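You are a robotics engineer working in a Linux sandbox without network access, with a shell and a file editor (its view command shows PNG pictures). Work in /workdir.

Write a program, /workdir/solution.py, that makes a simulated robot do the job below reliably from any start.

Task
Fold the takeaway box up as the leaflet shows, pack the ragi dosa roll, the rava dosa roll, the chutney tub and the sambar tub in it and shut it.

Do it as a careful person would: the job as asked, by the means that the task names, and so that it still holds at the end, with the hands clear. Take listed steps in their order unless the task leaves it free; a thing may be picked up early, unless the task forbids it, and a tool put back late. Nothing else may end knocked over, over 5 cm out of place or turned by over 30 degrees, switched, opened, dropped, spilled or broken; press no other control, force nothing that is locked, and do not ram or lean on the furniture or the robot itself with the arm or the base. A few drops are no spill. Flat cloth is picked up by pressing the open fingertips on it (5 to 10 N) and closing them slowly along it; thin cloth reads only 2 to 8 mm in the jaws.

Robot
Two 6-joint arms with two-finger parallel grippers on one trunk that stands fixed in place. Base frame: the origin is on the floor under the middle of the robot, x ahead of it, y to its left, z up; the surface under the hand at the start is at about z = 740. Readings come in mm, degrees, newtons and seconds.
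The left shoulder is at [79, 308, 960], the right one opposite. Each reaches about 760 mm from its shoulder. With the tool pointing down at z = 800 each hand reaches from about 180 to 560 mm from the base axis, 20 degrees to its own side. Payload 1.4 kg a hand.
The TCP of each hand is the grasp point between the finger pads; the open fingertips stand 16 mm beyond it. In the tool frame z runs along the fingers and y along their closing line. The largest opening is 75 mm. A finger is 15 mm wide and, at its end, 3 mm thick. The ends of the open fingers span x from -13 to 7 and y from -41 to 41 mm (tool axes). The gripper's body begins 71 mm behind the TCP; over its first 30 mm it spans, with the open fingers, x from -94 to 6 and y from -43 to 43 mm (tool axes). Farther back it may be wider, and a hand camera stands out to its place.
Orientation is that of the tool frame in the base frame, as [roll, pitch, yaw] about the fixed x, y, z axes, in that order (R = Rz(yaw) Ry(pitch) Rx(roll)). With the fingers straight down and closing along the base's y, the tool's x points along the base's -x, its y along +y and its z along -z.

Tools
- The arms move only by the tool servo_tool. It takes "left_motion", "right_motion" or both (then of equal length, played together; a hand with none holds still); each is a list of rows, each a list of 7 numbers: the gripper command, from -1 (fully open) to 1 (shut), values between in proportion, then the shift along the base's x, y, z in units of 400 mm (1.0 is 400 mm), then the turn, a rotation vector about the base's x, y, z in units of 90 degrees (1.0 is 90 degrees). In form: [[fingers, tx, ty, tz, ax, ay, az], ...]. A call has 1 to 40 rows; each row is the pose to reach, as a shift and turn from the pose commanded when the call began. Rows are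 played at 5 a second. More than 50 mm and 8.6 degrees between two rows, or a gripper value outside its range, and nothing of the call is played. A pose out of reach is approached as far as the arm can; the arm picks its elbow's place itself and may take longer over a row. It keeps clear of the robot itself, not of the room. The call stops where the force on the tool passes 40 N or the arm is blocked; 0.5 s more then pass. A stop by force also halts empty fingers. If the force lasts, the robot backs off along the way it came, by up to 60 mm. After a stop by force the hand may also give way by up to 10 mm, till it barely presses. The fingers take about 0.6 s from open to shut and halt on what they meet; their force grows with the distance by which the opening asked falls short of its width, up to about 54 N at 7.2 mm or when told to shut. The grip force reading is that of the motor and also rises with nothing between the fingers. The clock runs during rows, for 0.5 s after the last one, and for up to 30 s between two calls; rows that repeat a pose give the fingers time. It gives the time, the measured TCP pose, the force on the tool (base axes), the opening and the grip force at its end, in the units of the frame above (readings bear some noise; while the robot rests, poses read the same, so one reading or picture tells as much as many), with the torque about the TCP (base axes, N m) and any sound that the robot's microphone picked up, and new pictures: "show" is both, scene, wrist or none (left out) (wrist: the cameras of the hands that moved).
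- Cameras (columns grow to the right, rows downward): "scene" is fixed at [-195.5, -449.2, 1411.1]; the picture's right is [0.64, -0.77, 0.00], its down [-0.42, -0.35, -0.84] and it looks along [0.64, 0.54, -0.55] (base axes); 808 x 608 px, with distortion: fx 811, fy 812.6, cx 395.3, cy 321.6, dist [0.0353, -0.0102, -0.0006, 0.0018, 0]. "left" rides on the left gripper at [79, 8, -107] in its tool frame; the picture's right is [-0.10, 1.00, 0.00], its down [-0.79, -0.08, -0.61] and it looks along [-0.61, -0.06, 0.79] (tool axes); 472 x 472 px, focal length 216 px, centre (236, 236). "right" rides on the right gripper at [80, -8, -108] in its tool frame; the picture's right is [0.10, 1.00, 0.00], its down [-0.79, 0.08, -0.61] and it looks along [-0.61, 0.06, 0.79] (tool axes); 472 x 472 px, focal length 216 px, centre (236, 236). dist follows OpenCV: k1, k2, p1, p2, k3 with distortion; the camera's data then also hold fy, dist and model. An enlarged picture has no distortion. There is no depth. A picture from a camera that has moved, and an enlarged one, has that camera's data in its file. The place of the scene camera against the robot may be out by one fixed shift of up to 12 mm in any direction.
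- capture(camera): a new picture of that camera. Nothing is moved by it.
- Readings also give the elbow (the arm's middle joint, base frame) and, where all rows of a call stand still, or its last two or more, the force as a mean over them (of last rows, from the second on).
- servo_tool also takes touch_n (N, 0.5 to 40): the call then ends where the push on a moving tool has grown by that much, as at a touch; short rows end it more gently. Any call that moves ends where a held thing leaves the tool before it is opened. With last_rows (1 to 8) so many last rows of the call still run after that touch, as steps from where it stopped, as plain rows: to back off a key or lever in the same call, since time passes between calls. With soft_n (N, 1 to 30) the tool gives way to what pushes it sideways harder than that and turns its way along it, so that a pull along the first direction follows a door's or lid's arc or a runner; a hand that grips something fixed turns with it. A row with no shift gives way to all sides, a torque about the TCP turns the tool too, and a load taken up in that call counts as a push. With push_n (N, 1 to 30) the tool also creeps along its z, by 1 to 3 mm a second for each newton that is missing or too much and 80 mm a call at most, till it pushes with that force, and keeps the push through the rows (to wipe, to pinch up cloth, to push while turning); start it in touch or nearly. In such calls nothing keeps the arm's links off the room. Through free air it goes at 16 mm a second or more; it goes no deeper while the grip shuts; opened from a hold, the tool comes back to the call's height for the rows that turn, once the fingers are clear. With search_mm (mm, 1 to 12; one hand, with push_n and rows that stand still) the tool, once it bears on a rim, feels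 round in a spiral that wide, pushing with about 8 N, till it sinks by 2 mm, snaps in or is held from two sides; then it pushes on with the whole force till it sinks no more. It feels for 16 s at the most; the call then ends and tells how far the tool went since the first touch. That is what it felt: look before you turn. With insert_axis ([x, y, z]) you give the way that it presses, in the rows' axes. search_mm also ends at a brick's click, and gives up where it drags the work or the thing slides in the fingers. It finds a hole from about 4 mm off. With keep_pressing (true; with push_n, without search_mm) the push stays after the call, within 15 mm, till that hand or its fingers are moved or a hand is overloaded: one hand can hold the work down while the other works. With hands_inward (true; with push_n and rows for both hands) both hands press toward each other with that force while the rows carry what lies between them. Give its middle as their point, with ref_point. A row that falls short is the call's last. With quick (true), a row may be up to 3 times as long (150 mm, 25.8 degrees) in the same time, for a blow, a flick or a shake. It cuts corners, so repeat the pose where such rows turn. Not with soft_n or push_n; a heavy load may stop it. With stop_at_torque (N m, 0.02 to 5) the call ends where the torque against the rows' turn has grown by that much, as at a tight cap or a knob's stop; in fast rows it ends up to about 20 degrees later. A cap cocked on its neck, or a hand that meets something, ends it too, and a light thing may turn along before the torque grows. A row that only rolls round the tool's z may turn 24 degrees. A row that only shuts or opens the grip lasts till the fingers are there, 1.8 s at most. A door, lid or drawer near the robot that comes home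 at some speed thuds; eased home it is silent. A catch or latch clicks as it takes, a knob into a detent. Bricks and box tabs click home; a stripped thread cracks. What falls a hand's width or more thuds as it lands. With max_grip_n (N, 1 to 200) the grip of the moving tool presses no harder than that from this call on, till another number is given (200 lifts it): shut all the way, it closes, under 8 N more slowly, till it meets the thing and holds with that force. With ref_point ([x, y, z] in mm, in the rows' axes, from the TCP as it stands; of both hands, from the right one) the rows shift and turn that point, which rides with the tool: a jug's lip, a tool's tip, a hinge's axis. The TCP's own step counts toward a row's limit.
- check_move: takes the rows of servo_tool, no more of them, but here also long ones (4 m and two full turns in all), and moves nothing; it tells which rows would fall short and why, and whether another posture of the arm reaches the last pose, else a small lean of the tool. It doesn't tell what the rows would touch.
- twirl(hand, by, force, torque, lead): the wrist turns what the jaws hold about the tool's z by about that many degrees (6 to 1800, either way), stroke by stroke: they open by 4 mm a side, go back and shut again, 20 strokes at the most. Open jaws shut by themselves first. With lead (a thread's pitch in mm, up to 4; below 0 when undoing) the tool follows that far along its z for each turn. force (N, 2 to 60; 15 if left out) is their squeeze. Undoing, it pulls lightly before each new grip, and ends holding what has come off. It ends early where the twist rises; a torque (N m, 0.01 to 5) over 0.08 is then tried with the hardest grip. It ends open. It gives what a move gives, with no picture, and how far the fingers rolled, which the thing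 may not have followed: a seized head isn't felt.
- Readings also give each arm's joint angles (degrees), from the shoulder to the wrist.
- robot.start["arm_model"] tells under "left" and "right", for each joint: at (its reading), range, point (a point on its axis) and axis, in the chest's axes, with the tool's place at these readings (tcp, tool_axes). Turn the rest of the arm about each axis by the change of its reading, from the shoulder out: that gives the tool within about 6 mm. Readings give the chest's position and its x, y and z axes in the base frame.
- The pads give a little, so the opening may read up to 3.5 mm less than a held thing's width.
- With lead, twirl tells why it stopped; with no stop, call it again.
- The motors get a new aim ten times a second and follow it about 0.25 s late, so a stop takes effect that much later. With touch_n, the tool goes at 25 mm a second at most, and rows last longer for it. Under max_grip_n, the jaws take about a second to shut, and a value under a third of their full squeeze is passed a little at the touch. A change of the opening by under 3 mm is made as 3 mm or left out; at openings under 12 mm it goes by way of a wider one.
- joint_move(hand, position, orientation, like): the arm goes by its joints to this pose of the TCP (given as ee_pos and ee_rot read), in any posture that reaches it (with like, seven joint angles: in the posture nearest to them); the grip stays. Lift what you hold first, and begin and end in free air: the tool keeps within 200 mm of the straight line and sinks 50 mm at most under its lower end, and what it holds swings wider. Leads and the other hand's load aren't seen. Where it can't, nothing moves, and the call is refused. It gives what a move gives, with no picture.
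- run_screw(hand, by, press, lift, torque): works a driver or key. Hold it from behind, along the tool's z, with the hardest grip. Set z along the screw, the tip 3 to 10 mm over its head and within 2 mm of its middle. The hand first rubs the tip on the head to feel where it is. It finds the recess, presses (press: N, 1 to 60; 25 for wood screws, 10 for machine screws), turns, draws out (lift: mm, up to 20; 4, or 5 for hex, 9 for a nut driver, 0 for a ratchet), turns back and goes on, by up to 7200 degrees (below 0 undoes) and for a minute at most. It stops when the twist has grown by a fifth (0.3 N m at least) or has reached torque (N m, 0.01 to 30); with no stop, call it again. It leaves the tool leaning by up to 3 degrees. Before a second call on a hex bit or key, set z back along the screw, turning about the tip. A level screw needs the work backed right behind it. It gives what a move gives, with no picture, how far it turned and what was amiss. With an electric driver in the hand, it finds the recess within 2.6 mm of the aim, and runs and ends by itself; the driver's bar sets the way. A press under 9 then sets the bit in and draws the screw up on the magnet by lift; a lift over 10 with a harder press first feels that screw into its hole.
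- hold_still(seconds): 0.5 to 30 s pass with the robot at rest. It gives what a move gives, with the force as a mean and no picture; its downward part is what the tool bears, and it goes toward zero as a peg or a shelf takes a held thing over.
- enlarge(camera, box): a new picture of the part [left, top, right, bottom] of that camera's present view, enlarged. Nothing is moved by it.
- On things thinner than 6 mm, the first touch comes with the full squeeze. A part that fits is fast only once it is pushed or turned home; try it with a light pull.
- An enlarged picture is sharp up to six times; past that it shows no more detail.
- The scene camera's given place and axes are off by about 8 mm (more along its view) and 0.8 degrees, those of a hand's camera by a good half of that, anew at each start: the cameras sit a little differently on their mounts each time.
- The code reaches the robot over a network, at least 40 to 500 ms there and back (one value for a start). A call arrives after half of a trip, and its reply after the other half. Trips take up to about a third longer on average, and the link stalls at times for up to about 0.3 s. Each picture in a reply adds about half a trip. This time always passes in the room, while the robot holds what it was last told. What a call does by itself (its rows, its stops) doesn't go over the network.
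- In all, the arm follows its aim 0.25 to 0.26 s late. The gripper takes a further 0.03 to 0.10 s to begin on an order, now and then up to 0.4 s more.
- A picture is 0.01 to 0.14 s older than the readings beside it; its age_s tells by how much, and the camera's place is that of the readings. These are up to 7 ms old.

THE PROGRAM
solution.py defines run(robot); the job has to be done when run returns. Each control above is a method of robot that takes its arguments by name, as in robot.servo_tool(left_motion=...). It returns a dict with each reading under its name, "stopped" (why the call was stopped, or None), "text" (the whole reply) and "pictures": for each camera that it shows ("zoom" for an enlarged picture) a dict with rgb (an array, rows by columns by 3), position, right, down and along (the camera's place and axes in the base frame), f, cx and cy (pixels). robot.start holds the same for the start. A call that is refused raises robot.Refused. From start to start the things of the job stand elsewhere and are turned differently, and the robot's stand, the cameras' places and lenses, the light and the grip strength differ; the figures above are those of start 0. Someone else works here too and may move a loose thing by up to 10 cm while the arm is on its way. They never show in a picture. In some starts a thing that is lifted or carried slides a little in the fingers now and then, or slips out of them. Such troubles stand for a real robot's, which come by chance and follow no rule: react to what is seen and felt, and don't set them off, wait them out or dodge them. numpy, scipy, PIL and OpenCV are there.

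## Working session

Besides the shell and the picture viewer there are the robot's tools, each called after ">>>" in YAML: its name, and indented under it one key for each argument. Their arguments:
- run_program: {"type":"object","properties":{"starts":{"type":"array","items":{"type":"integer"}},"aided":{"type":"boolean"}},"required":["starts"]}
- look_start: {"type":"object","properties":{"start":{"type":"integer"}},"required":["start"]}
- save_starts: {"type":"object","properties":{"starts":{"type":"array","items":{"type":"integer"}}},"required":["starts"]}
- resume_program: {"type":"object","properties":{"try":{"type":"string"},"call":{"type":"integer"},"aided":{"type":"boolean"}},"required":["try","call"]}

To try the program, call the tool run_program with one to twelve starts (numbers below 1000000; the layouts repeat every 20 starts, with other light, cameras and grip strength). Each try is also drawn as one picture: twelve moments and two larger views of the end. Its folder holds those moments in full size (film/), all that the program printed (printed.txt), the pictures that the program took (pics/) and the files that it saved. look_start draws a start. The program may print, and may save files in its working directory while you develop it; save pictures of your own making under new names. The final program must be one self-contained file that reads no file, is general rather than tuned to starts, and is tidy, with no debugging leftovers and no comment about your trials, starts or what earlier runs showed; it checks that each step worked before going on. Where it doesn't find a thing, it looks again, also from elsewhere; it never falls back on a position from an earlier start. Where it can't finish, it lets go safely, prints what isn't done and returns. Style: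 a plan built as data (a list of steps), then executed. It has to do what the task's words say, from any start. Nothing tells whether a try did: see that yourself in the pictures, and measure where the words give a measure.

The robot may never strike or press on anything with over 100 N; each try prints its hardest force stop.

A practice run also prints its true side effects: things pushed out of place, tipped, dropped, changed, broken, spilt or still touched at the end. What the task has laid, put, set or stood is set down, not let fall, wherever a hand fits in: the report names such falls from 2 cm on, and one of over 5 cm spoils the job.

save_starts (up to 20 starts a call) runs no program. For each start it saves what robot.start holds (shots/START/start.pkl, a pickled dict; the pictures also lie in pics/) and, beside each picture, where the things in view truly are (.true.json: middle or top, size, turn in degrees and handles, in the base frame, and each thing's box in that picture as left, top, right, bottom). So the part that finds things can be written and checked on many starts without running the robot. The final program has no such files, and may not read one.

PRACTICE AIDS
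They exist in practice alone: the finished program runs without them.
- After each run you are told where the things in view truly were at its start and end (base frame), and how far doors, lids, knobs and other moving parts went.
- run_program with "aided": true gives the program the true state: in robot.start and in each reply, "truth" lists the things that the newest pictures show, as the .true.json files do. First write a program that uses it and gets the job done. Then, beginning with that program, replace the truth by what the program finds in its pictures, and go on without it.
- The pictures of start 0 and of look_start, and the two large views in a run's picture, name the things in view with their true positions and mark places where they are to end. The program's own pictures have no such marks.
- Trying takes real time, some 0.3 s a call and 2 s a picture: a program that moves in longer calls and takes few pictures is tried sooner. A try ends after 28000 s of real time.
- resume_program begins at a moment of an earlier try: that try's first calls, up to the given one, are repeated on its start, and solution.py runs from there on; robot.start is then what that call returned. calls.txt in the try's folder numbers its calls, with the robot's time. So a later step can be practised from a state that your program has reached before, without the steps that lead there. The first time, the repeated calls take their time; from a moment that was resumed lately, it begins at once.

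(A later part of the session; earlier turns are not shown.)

View /workdir/tmp/all0.png

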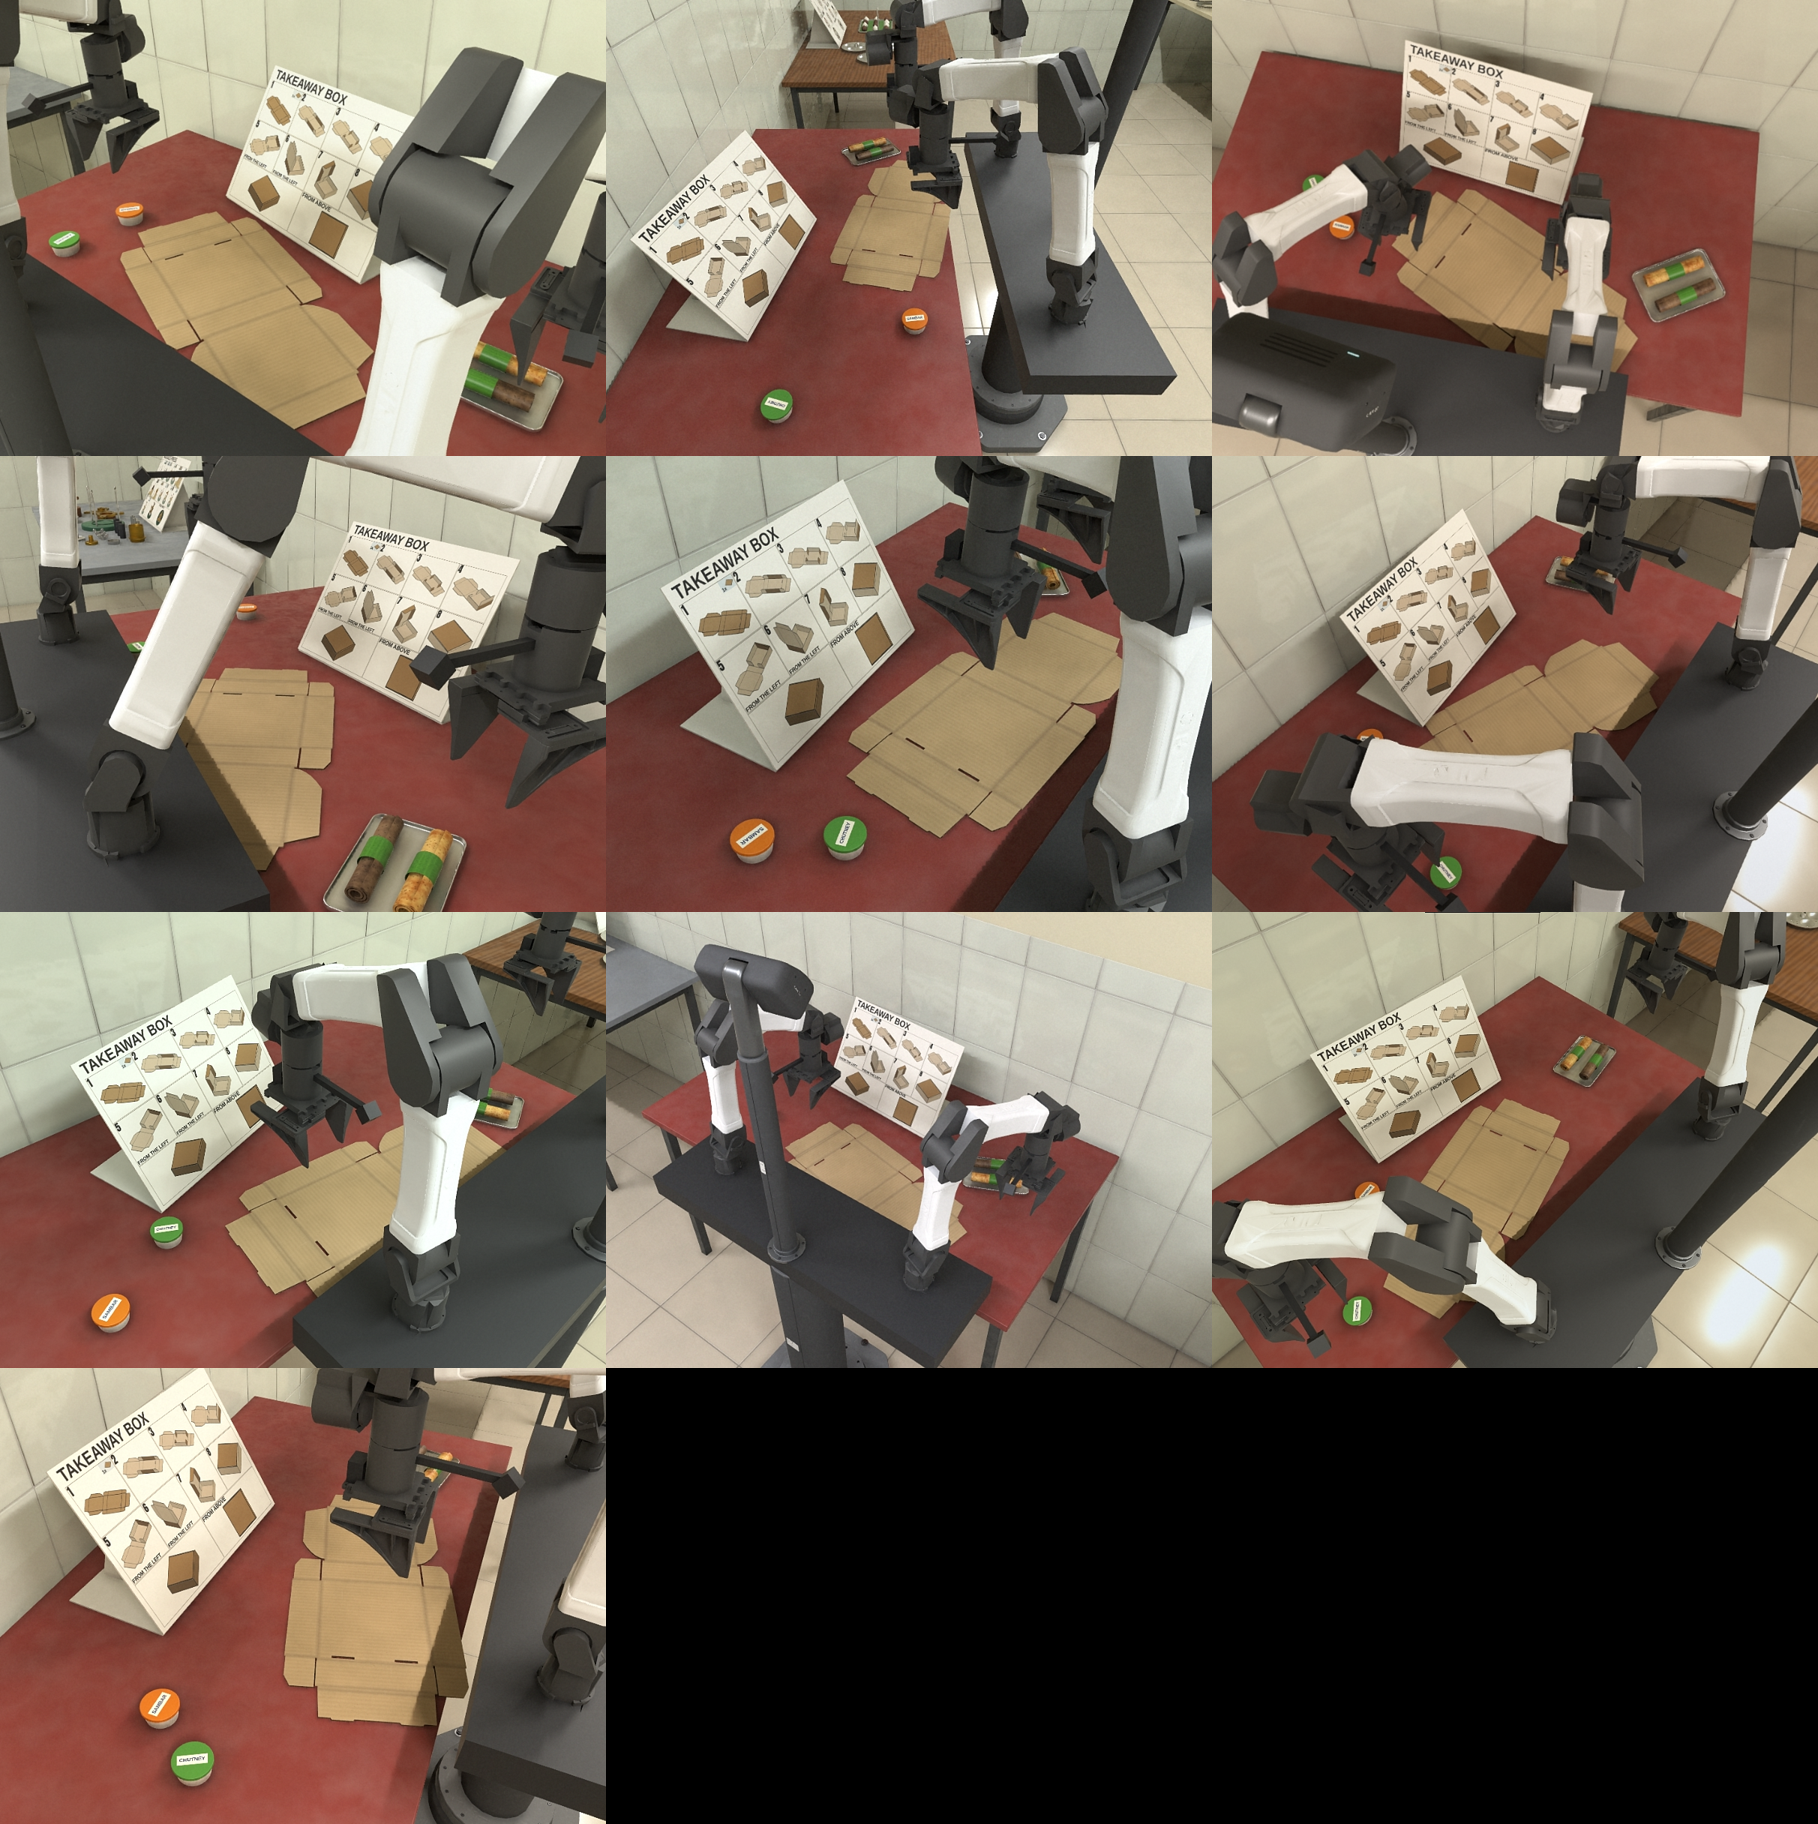

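View /workdir/tmp/all1.png

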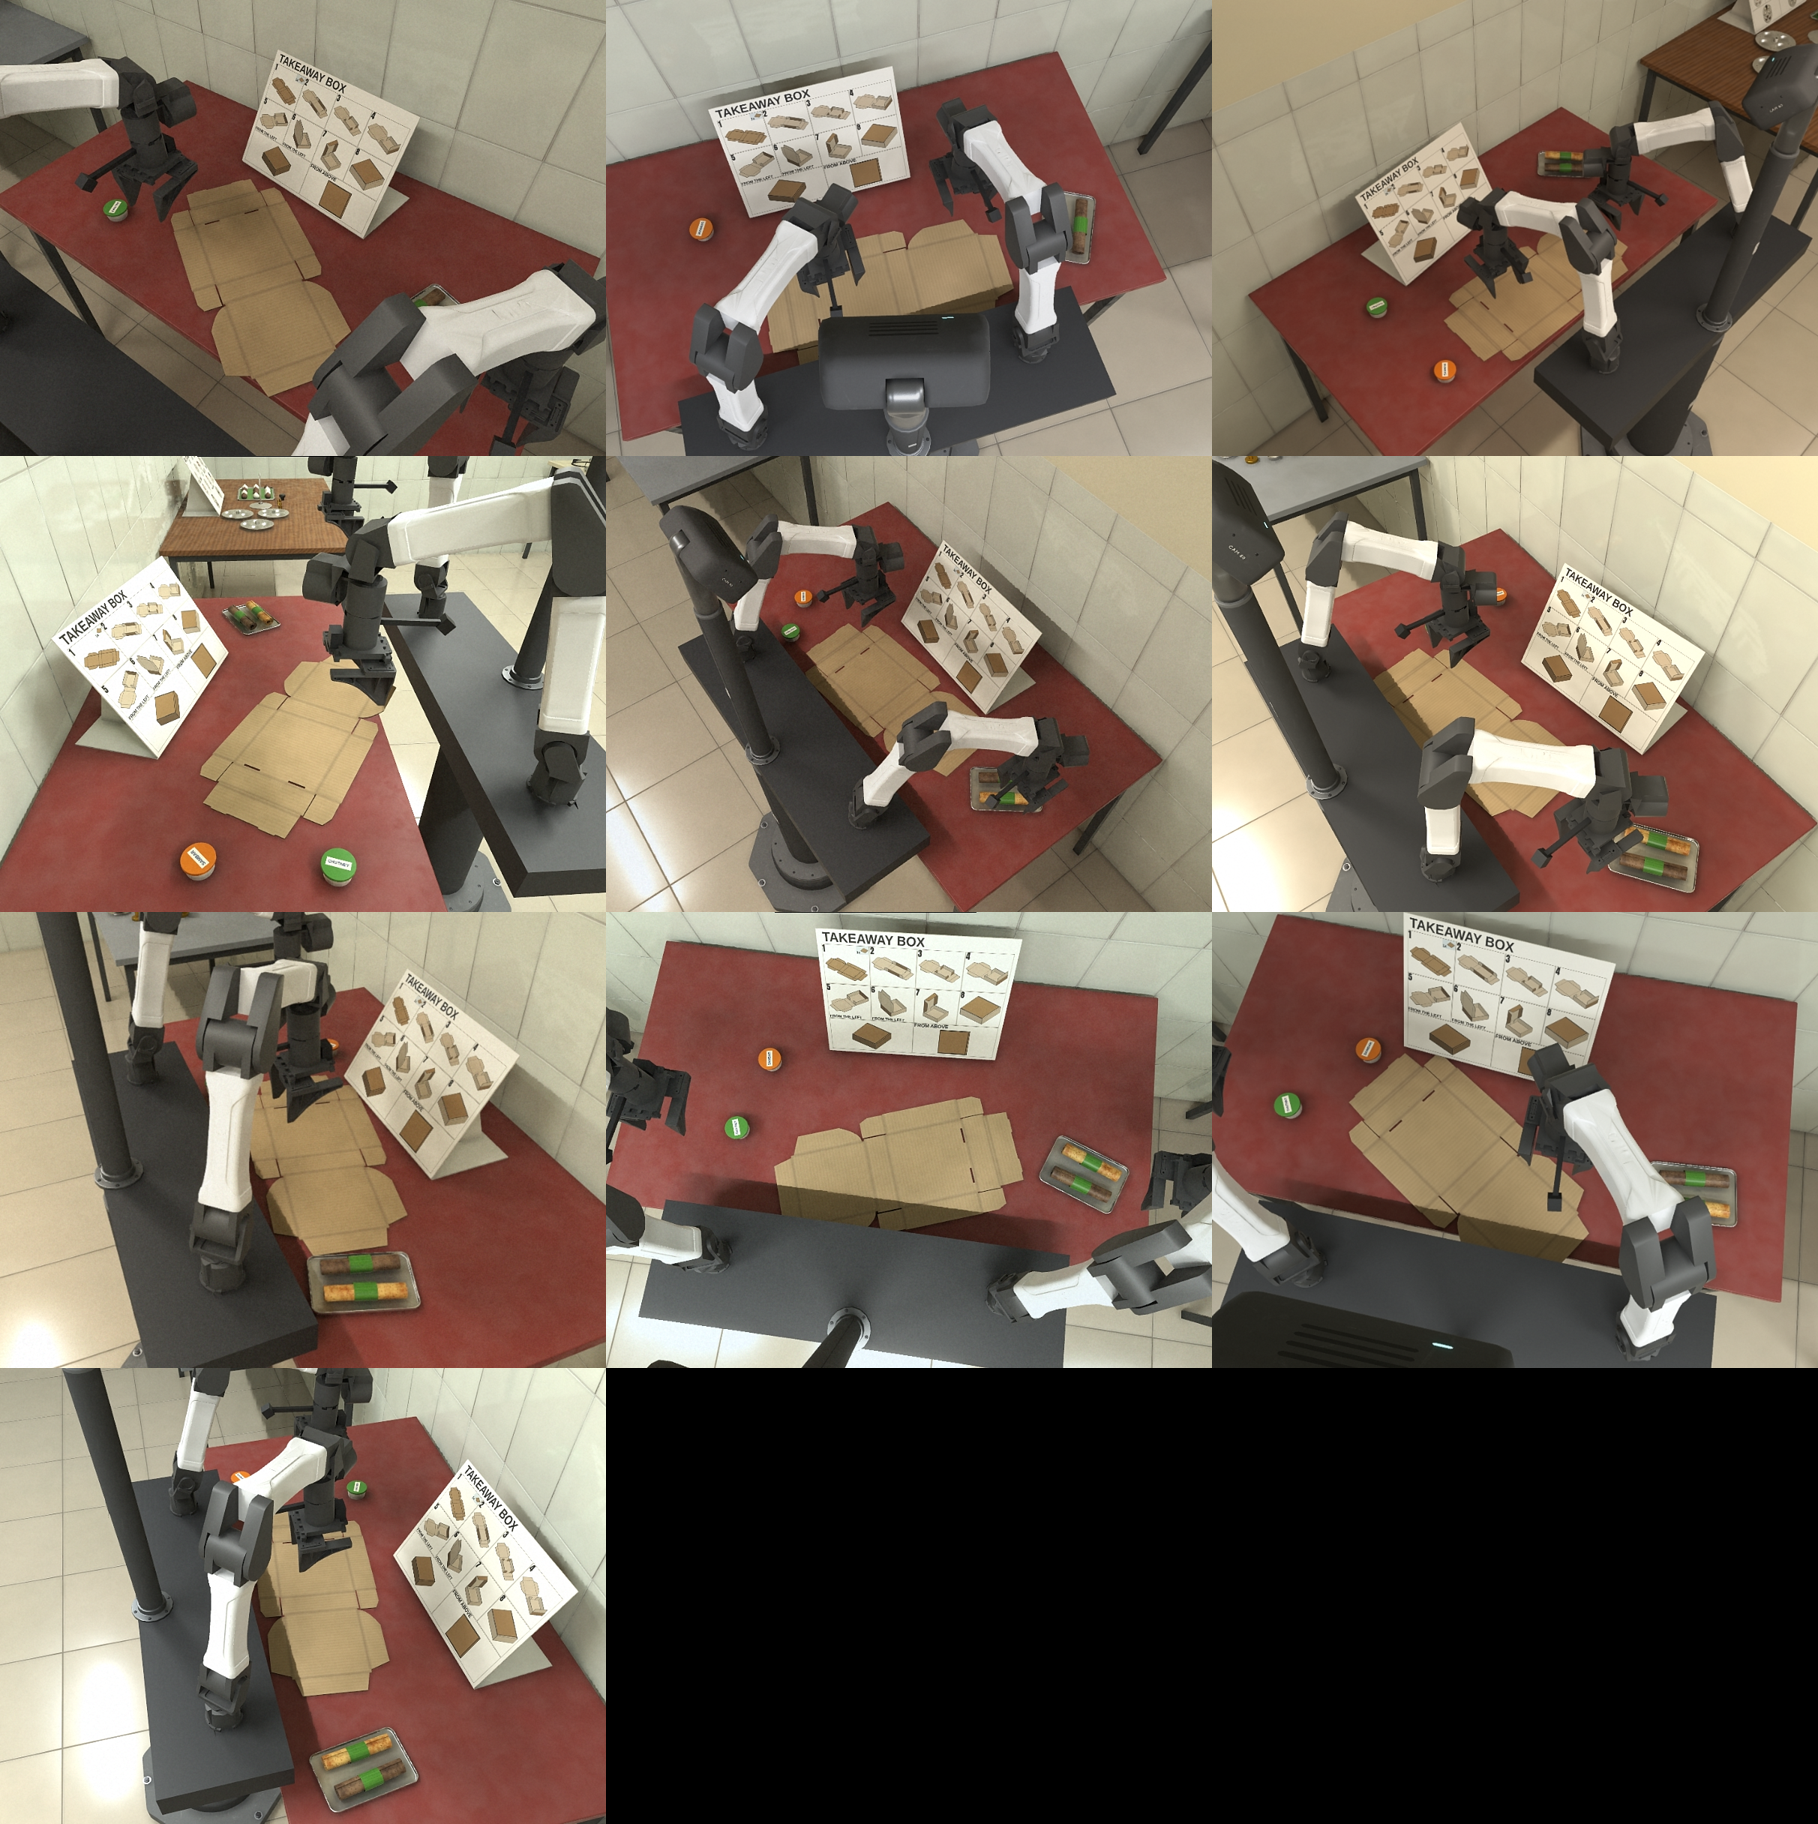

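```bash
cd /workdir; cat > solution.py <<'E'
import pickle
from PIL import Image
def run(robot):
    print([m for m in dir(robot) if not m.startswith('_')])
    boxes=[[280,20,420,110],[420,20,560,115],[280,85,420,180],[410,85,550,180],[285,130,545,205],[220,235,580,430],[380,235,580,420],[220,270,400,440],[570,290,710,410],[150,170,250,310]]
    for i,b in enumerate(boxes):
        r=robot.enlarge(camera='scene',box=b)
        Image.fromarray(r['pictures']['zoom']['rgb']).save(f'z{i}.png')
    print(r['text'])
    print({k:v for k,v in r['pictures']['zoom'].items() if k!='rgb'})
    for t in robot.start['truth']: print(t)
E
```

```text
(no output)
```

>>> run_program:
  starts: [17]
  aided: true

```text
start 17: the program ran to its end; ended at 10 s after 10 calls; force stops 0; side effects: none; picture: runs/002_start17/film.png
truly, at the start (base frame, mm): takeaway box middle [338.0, -127.0, 741.0], turned 20.0 degrees; ragi dosa roll middle [330.0, -481.0, 756.0], turned -19.0 degrees; takeaway box inside top [337.0, -126.0, 743.0], turned 20.0 degrees; rava dosa roll middle [386.0, -502.0, 756.0], turned -22.0 degrees; chutney tub middle [357.0, 353.0, 754.0], turned 21.0 degrees; sambar tub middle [540.0, 306.0, 754.0], turned 11.0 degrees; steel dosa platter middle [358.0, -492.0, 744.0], turned -21.0 degrees; takeaway box lid flap middle [219.0, 207.0, 741.0], turned to 0.0 degrees (shut 90.0, open 0.0); takeaway box left front ear middle [267.0, -282.0, 741.0], turned to -0.0 degrees (shut 90.0, open 0.0); takeaway box right lid wing middle [357.0, 139.0, 741.0], turned to 0.0 degrees (shut 90.0, open 0.0); takeaway box inner wall middle [399.0, -299.0, 741.0], turned to -0.0 degrees (shut 90.0, open 0.0); takeaway box wall top middle [389.0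, -272.0, 741.0], turned to -0.0 degrees (shut 90.0, open 0.0); takeaway box lid middle [257.0, 100.0, 741.0], turned to 0.0 degrees (shut 90.0, open 0.0); takeaway box front wall middle [379.0, -244.0, 741.0], turned to -0.0 degrees (shut 90.0, open 0.0); takeaway box left lid wing middle [154.0, 67.0, 741.0], turned to 0.0 degrees (shut 90.0, open 0.0)
truly, at the end (base frame, mm): takeaway box middle [338.0, -127.0, 741.0], turned 20.0 degrees; ragi dosa roll middle [330.0, -481.0, 756.0], turned -19.0 degrees; takeaway box inside top [337.0, -126.0, 743.0], turned 20.0 degrees; rava dosa roll middle [386.0, -502.0, 756.0], turned -22.0 degrees; chutney tub middle [357.0, 353.0, 754.0], turned 21.0 degrees; sambar tub middle [540.0, 306.0, 754.0], turned 11.0 degrees; steel dosa platter middle [358.0, -492.0, 744.0], turned -21.0 degrees; takeaway box lid flap middle [219.0, 207.0, 741.0], turned to 0.0 degrees (shut 90.0, open 0.0); takeaway box left front ear middle [267.0, -282.0, 741.0], turned to -0.0 degrees (shut 90.0, open 0.0); takeaway box right lid wing middle [357.0, 139.0, 741.0], turned to 0.0 degrees (shut 90.0, open 0.0); takeaway box inner wall middle [399.0, -299.0, 741.0], turned to -0.0 degrees (shut 90.0, open 0.0); takeaway box wall top middle [389.0, -272.0, 741.0], turned to -0.0 degrees (shut 90.0, open 0.0); takeaway box lid middle [257.0, 100.0, 741.0], turned to 0.0 degrees (shut 90.0, open 0.0); takeaway box front wall middle [379.0, -244.0, 741.0], turned to -0.0 degrees (shut 90.0, open 0.0); takeaway box left lid wing middle [154.0, 67.0, 741.0], turned to 0.0 degrees (shut 90.0, open 0.0)
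truly, parts that move: takeaway box lid flap turns from 90 (shut) to 0 (open) degrees: 0 at the start, 0 to 0 on the way, 0 at the end; takeaway box left front ear turns from 90 (shut) to 0 (open) degrees: -0 at the start, -0 to -0 on the way, -0 at the end; takeaway box right lid wing turns from 90 (shut) to 0 (open) degrees: 0 at the start, 0 to 0 on the way, 0 at the end; takeaway box inner wall turns from 90 (shut) to 0 (open) degrees: -0 at the start, -0 to -0 on the way, -0 at the end; takeaway box wall top turns from 90 (shut) to 0 (open) degrees: -0 at the start, -0 to -0 on the way, -0 at the end; takeaway box lid turns from 90 (shut) to 0 (open) degrees: 0 at the start, 0 to 0 on the way, 0 at the end; takeaway box front wall turns from 90 (shut) to 0 (open) degrees: -0 at the start, -0 to -0 on the way, -0 at the end; takeaway box left lid wing turns from 90 (shut) to 0 (open) degrees: 0 at the start, 0 to 0 on the way, 0 at the end
.0, 743.0]}
{'name': 'ragi dosa roll', 'centre': [330.0, -481.0, 756.0], 'size': [32.0, 140.0, 25.0], 'yaw': -19.0, 'tilt': 0, 'foot_top_z': [744.0, 769.0]}
{'name': 'takeaway box inside', 'top': [337.0, -126.0, 743.0], 'size': [156.0, 156.0], 'yaw': 20.0}
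{'name': 'rava dosa roll', 'centre': [386.0, -502.0, 756.0], 'size': [32.0, 140.0, 25.0], 'yaw': -22.0, 'tilt': 0, 'foot_top_z': [744.0, 769.0]}
{'name': 'chutney tub', 'centre': [357.0, 353.0, 754.0], 'size': [56.0, 56.0, 28.0], 'yaw': 21.0, 'tilt': 0, 'foot_top_z': [740.0, 768.0]}
{'name': 'sambar tub', 'centre': [540.0, 306.0, 754.0], 'size': [56.0, 56.0, 28.0], 'yaw': 11.0, 'tilt': 0, 'foot_top_z': [740.0, 768.0]}
{'name': 'steel dosa platter', 'centre': [358.0, -492.0, 744.0], 'size': [125.0, 185.0, 8.0], 'yaw': -21.0, 'tilt': 0, 'foot_top_z': [740.0, 748.0]}
{'name': 'takeaway box lid flap', 'centre': [219.0, 207.0, 741.0], 'handles': [[214.0, 221.0, 741.0]], 'moves': 'turns', 'axis': [0.94, 0.33, 0.0], 'pivot': [226.0, 186.0, 741.0], 'now': 0.0, 'shut_open': [90.0, 0.0]}
{'name': 'takeaway box left front ear', 'centre': [267.0, -282.0, 741.0], 'handles': [[285.0, -300.0, 741.0]], 'moves': 'turns', 'axis': [-0.94, -0.33, 0.0], 'pivot': [257.0, -255.0, 741.0], 'now': -0.0, 'shut_open': [90.0, 0.0]}
{'name': 'takeaway box right lid wing', 'centre': [357.0, 139.0, 741.0], 'handles': [[368.0, 156.0, 741.0]], 'moves': 'turns', 'axis': [0.33, -0.94, 0.0], 'pivot': [339.0, 129.0, 741.0], 'now': 0.0, 'shut_open': [90.0, 0.0]}
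{'name': 'takeaway box inner wall', 'centre': [399.0, -299.0, 741.0], 'handles': [[405.0, -317.0, 741.0]], 'moves': 'turns', 'axis': [-0.94, -0.33, 0.0], 'pivot': [390.0, -275.0, 741.0], 'now': -0.0, 'shut_open': [90.0, 0.0]}
{'name': 'takeaway box wall top', 'centre': [389.0, -272.0, 741.0], 'moves': 'turns', 'axis': [-0.94, -0.33, 0.0], 'pivot': [388.0, -268.0, 741.0], 'now': -0.0, 'shut_open': [90.0, 0.0]}
{'name': 'takeaway box lid', 'centre': [257.0, 100.0, 741.0], 'moves': 'turns', 'axis': [0.94, 0.33, 0.0], 'pivot': [287.0, 14.0, 741.0], 'now': 0.0, 'shut_open': [90.0, 0.0]}
{'name': 'takeaway box front wall', 'centre': [379.0, -244.0, 741.0], 'moves': 'turns', 'axis': [-0.94, -0.33, 0.0], 'pivot': [370.0, -218.0, 741.0], 'now': -0.0, 'shut_open': [90.0, 0.0]}
{'name': 'takeaway box left lid wing', 'centre': [154.0, 67.0, 741.0], 'handles': [[135.0, 73.0, 741.0]], 'moves': 'turns', 'axis': [-0.33, 0.94, 0.0], 'pivot': [175.0, 71.0, 741.0], 'now': 0.0, 'shut_open': [90.0, 0.0]}
```

```bash
cd /workdir; ls -R runs/002_start17 | head -60; head -c 1500 runs/002_start17/printed.txt; cd runs/002_start17; python3 -c "
from PIL import Image
ims=[Image.open(f'z{i}.png') for i in range(10)]
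print([i.size for i in ims])
W=Image.new('RGB',(1640,1120))
for k in range(4): W.paste(ims[k].resize((820,int(820*ims[k].size[1]/ims[k].size[0]))),(k%2*820,k//2*560))
W.save('/workdir/tmp/leaf.png')
"
```

```text
runs/002_start17:
calls.txt
film
film.png
pics
printed.txt
solution.py
z0.png
z1.png
z2.png
z3.png
z4.png
z5.png
z6.png
z7.png
z8.png
z9.png

runs/002_start17/film:
00_0s.png
01_0s.png
02_0s.png
03_5s.png
04_5s.png
05_5s.png
06_5s.png
07_5s.png
08_5s.png
09_10s.png
10_10s.png
11_10s.png

runs/002_start17/pics:
000_left.json
000_left.png
000_right.json
000_right.png
000_scene.json
000_scene.png
001_zoom.json
001_zoom.png
002_zoom.json
002_zoom.png
003_zoom.json
003_zoom.png
004_zoom.json
004_zoom.png
005_zoom.json
005_zoom.png
006_zoom.json
006_zoom.png
008_zoom.json
008_zoom.png
009_zoom.json
009_zoom.png
010_zoom.json
010_zoom.png
011_zoom.json
011_zoom.png
['Refused', 'start']
4.37 times; it has an f, cx and cy of its own
{'position': array([ 163.1,  -93.6, 1841.6]), 'right': array([ 0.1336, -0.991 ,  0.    ]), 'down': array([-0.9718, -0.131 , -0.1961]), 'along': array([ 0.1943,  0.0262, -0.9806]), 'f': 2661.2, 'cx': 1255.6, 'cy': 659.2, 'age_s': 0.094}
{'name': 'takeaway box', 'centre': [338.0, -127.0, 741.0], 'size': [183.0, 193.0, 3.0], 'yaw': 20.0, 'tilt': 0, 'foot_top_z': [740.0, 743.0]}
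{'name': 'ragi dosa roll', 'centre': [330.0, -481.0, 756.0], 'size': [32.0, 140.0, 25.0], 'yaw': -19.0, 'tilt': 0, 'foot_top_z': [744.0, 769.0]}
{'name': 'takeaway box inside', 'top': [337.0, -126.0, 743.0], 'size': [156.0, 156.0], 'yaw': 20.0}
{'name': 'rava dosa roll', 'centre': [386.0, -502.0, 756.0], 'size': [32.0, 140.0, 25.0], 'yaw': -22.0, 'tilt': 0, 'foot_top_z': [744.0, 769.0]}
{'name': 'chutney tub', 'centre': [357.0, 353.0, 754.0], 'size': [56.0, 56.0, 28.0], 'yaw': 21.0, 'tilt': 0, 'foot_top_z': [740.0, 768.0]}
{'name': 'sambar tub', 'centre': [540.0, 306.0, 754.0], 'size': [56.0, 56.0, 28.0], 'yaw': 11.0, 'tilt': 0, 'foot_top_z': [740.0, 768.0]}
{'name': 'steel dosa platter', 'centre': [358.0, -492.0, 744.0], 'size': [125.0, 185.0, 8.0], 'yaw': -21.0, 'tilt': 0, 'foot_top_z': [740.0, 748.0]}
{'name': 'takeaway box lid flap', 'centre': [219.0, 207.0, 741.0], 'handles': [[214.0, 221.0, 741.0]], 'moves': 'turns', 'axis': [0.94, 0.33, 0.0], 'pivot': [226.0, 186.0, 741.0], 'now': 0.0, 'shut_open': [90.0, 0.0]}
{'name': 'takeaway bo[(808, 609), (808, 609), (808, 609), (808, 609), (808, 609), (808, 609), (808, 609), (808, 609), (808, 609), (808, 609)]
```

View /workdir/tmp/leaf.png

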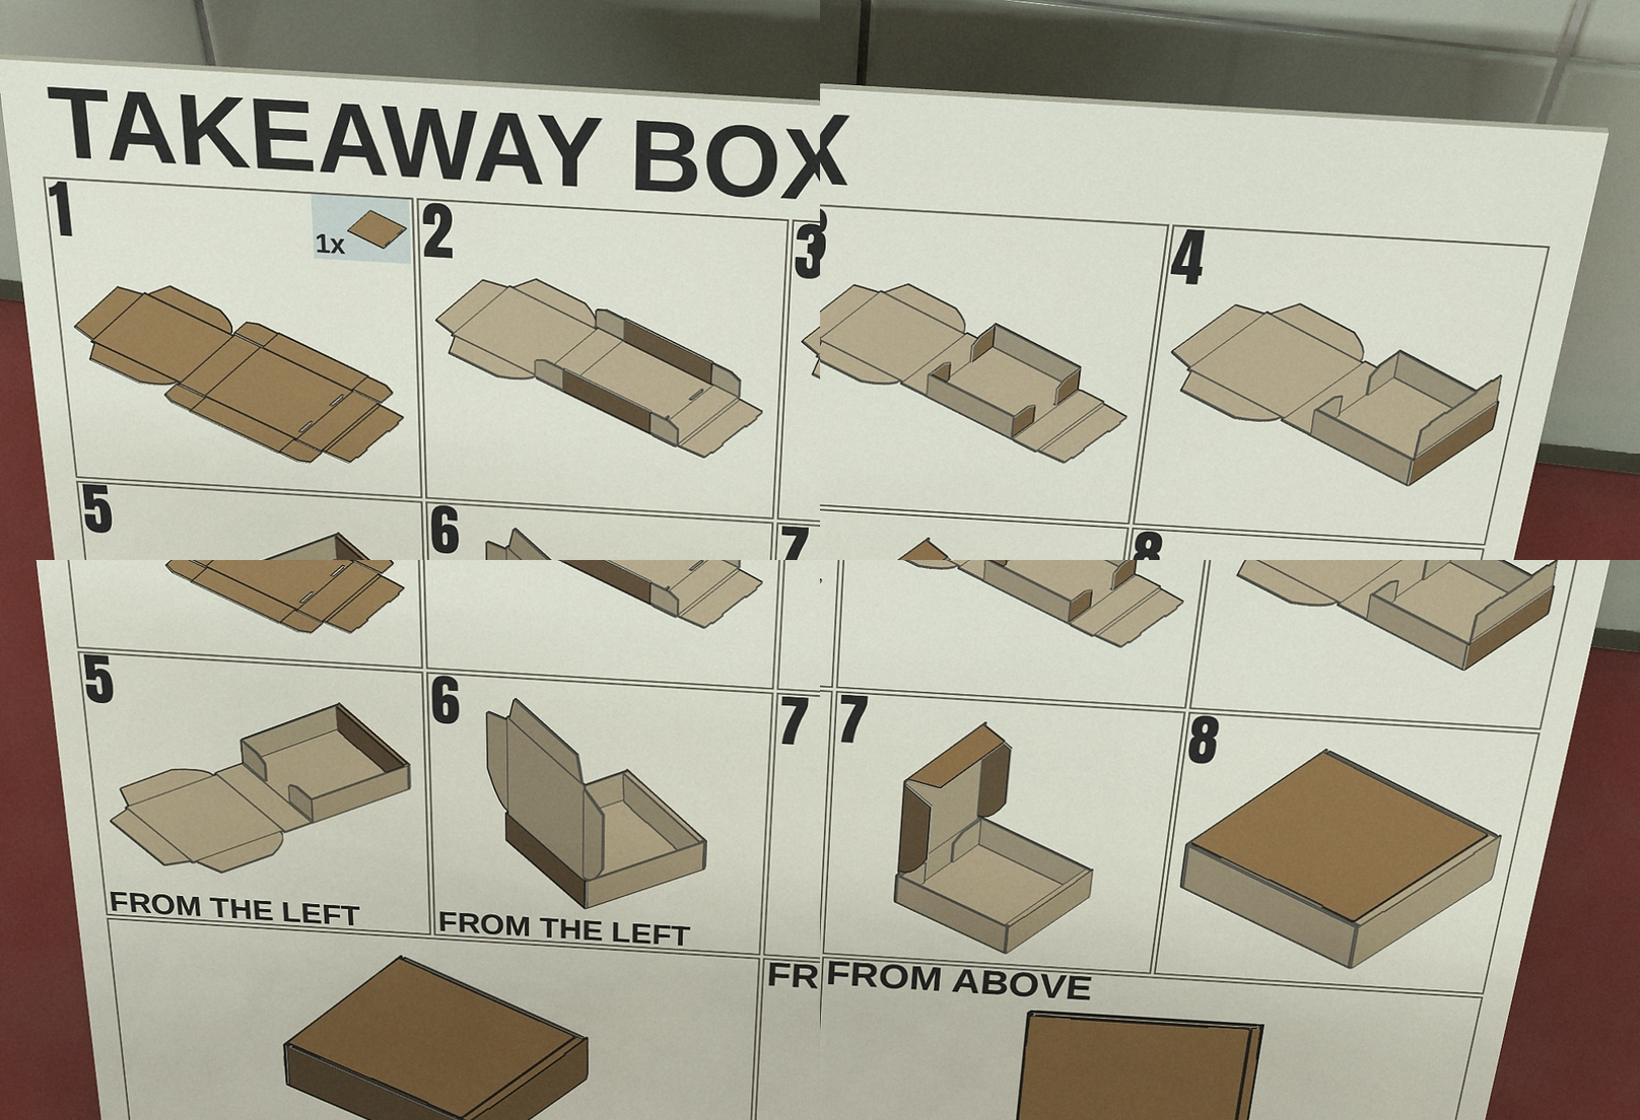

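```bash
cd /workdir; cat > tmp/ortho.py <<'E'
import json,numpy as np,cv2
from PIL import Image
def load(p):
    c=json.load(open(p+'.json')); c['rgb']=np.array(Image.open(p+'.png').convert('RGB')); return c
def proj(c,P):
    d=P-np.array(c['position']); z=d@np.array(c['along'])
    x=d@np.array(c['right'])/z; y=d@np.array(c['down'])/z
    if 'dist' in c:
        k1,k2,p1,p2,k3=c['dist']; r=x*x+y*y; g=1+k1*r+k2*r*r+k3*r**3
        x,y=x*g+2*p1*x*y+p2*(r+2*x*x), y*g+p1*(r+2*y*y)+2*p2*x*y
    return np.stack([c['f']*x+c['cx'],c.get('fy',c['f'])*y+c['cy']],-1)
if __name__=='__main__':
    c=load('runs/002_start17/pics/006_zoom')
    a=np.radians(19.6); ex=np.array([np.cos(a),np.sin(a),0]); ey=np.array([-np.sin(a),np.cos(a),0]); o=np.array([337,-126,743.])
    s=2.6
    V,U=np.meshgrid(np.arange(-240,420,1/s),np.arange(180,-180,-1/s))
    P=o+U[...,None]*ex-0*ey+V[...,None]*ey
    m=proj(c,P).astype(np.float32)
    im=cv2.remap(c['rgb'],m[...,0],m[...,1],cv2.INTER_CUBIC)
    for v in range(-200,420,50): cv2.putText(im,str(v),(int((v+240)*s),15),0,.5,(255,255,255)); cv2.line(im,(int((v+240)*s),0),(int((v+240)*s),30),(255,255,255))
    for u in range(-150,180,50): cv2.putText(im,str(u),(0,int((180-u)*s)),0,.5,(255,255,255)); cv2.line(im,(0,int((180-u)*s)),(30,int((180-u)*s)),(255,255,255))
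    Image.fromarray(im).save('tmp/ortho.png')
E
python3 tmp/ortho.py; python3 -c "
import json,numpy as np,collections
D=collections.defaultdict(list)
for i in range(20):
    T={}
    for c in ['scene','left','right']:
        for t in json.load(open(f'shots/{i}/pics/000_{c}.true.json'))['things']: T[t['name']]=t
    b=T['takeaway box inside'];o=np.array(b['top'])
    a=np.radians(b['yaw']);R=np.array([[np.cos(a),np.sin(a),0],[-np.sin(a),np.cos(a),0],[0,0,1]])
    for n,t in T.items():
        if 'pivot' in t: D[n].append(np.r_[R@(t['centre']-o),R@(t['pivot']-o),R@t['axis'],R@(t.get('handles',[o])[0]-o)])
        elif n=='takeaway box': D[n].append(R@(t['centre']-o))
np.set_printoptions(precision=1,suppress=True,linewidth=200)
for n in sorted(D): print(n,len(D[n]),np.mean(D[n],0))
"
```

```text
takeaway box 20 [-0.  -1.7 -2. ]
takeaway box back wall 16 [  0.1 121.7  -2.    0.1  94.8  -1.9   1.   -0.    0.    0.    0.    0. ]
takeaway box front wall 17 [  -0.  -125.    -2.    -0.1  -98.3   -2.    -1.     0.     0.     0.     0.     0. ]
takeaway box inner wall 16 [  -0.1 -184.2   -2.    -0.1 -158.    -2.    -1.     0.     0.    -0.  -202.6   -2. ]
takeaway box left back ear 6 [-117.9  121.    -1.8 -118.6   91.2   -2.     1.    -0.     0.  -107.3  143.5   -1.8]
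takeaway box left front ear 11 [-118.5 -123.8   -2.  -119.1  -94.6   -2.    -1.     0.     0.  -108.  -146.5   -2. ]
takeaway box left lid wing 8 [-107.7  243.2   -2.   -86.6  239.7   -2.     0.     1.     0.  -123.8  255.4   -2. ]
takeaway box left side 9 [-118.2   -1.6   -2.   -91.6   -1.7   -2.     0.     1.     0.     0.     0.     0. ]
takeaway box lid 13 [  0.2 239.5  -2.    0.2 147.9  -2.    1.   -0.    0.    0.    0.    0. ]
takeaway box lid flap 11 [  1.  353.1  -2.    0.8 331.1  -2.    1.   -0.    0.    0.9 368.1  -2. ]
takeaway box right back ear 15 [118.2 120.8  -1.9 118.7  91.5  -1.9   1.   -0.    0.  113.8 143.5  -1.9]
takeaway box right front ear 18 [ 118.  -124.3   -2.   118.7  -95.    -2.    -1.     0.     0.   113.7 -147.    -2. ]
takeaway box right lid wing 13 [108.3 243.   -2.   87.4 239.5  -2.   -0.   -1.    0.  124.2 255.2  -2. ]
takeaway box right side 17 [118.1  -1.8  -2.   91.6  -1.8  -2.   -0.   -1.    0.    0.    0.    0. ]
takeaway box wall top 17 [  -0.  -154.8   -2.    -0.1 -151.4   -2.    -1.     0.     0.     0.     0.     0. ]
```

View /workdir/tmp/ortho.png

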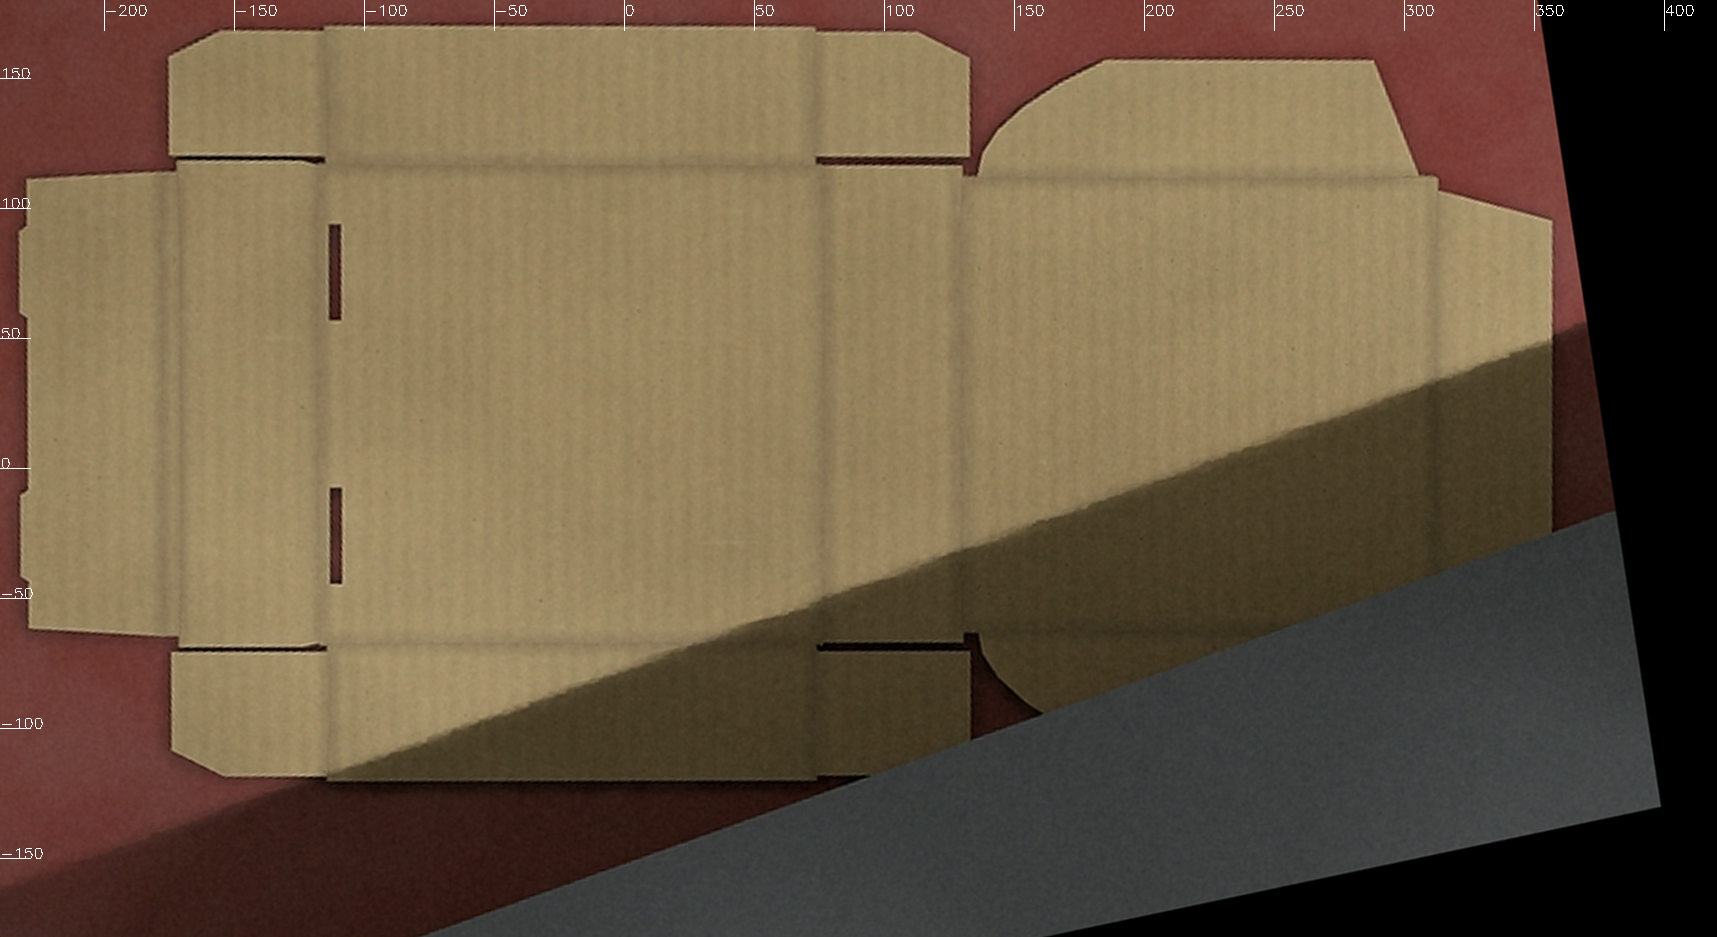

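```bash
cd /workdir
cat > solution.py <<'E'
import numpy as np, pickle
from PIL import Image
from scipy.spatial.transform import Rotation as Rot
np.set_printoptions(precision=1,suppress=True,linewidth=200)
def run(robot):
    st={'r':robot.start}
    def pose(h):
        r=st['r']; return np.array(r[h+'_ee_pos']),Rot.from_euler('xyz',r[h+'_ee_rot'],degrees=True)
    cmd={h:pose(h) for h in ('left','right')}
    def rep(h,tag):
        r=st['r'];p,R=pose(h)
        print(tag,'t',r['t'],'p',p,'err',p-cmd[h][0],np.degrees((R*cmd[h][1].inv()).as_rotvec()),'F',r[h+'_wrist_force'],'w',r[h+'_width'],r['stopped'],'truth' in r and len(r['truth']))
    def go(h,p,R=None,g=1,n=None,hold=0,**k):
        p0,R0=cmd[h]; R=R or R0; d=np.array(p)-p0; rv=(R*R0.inv()).as_rotvec()
        n=n or int(max(np.linalg.norm(d)/30,np.degrees(np.linalg.norm(rv))/7))+1
        rows=[[g,*(d*min(i,n)/n/400),*(rv*min(i,n)/n/(np.pi/2))] for i in range(1,n+1+hold)]
        st['r']=robot.servo_tool(**{h+'_motion':rows},**k); cmd[h]=(np.array(p,float),R); rep(h,str(p))
    def zoom(cam,P,w,name):
        c=robot.start['pictures']['scene']; d=np.array(P)-c['position']; z=d@c['along']
        x=c['f']*d@c['right']/z+c['cx']; y=c['f']*d@c['down']/z+c['cy']
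        r=robot.enlarge(camera=cam,box=[x-w,y-w*.75,x+w,y+w*.75]); Image.fromarray(r['pictures']['zoom']['rgb']).save(name+'.png')
    D=Rot.from_euler('xyz',[180,0,180],degrees=True)
    Z=lambda a:Rot.from_euler('z',a,degrees=True)
    go('left',[380,150,850],D,g=-1)
    print(st['r']['text'])
    zoom('scene',[390,150,885],110,'a0')
    go('left',[380,150,850],Z(-45)*D,g=-1)
    zoom('scene',[390,150,885],110,'a1')
    go('left',[380,150,850],Z(45)*D,g=1)
    zoom('scene',[390,150,885],110,'a2')
    zoom('scene',[380,150,850],50,'a3')
    go('left',[380,150,850],Z(-45)*D,g=1)
    zoom('scene',[380,150,850],50,'a4')
    go('left',[380,150,850],D,g=1)
    for i in range(1,5): go('left',[380+3*i,150,850])
    for i in range(3,-3,-1): go('left',[380+3*i,150,850])
    for i in range(1,4): go('left',[374,150,850-3*i])
    for i in range(2,-3,-1): go('left',[374,150,850-3*i])
    go('left',[380,80,790])
    for z in range(780,735,-4): go('left',[380,80,z],hold=2)
    zoom('scene',[380,80,750],50,'a5')
    r=robot.capture(camera='left'); Image.fromarray(r['pictures']['left']['rgb']).save('a6.png')
    go('left',[380,80,800])
    go('left',[380,80,740],touch_n=5)
    print(st['r']['text'])
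    go('left',[380,80,740],n=2)
    go('left',[380,80,790])
E
```

```text
(no output)
```

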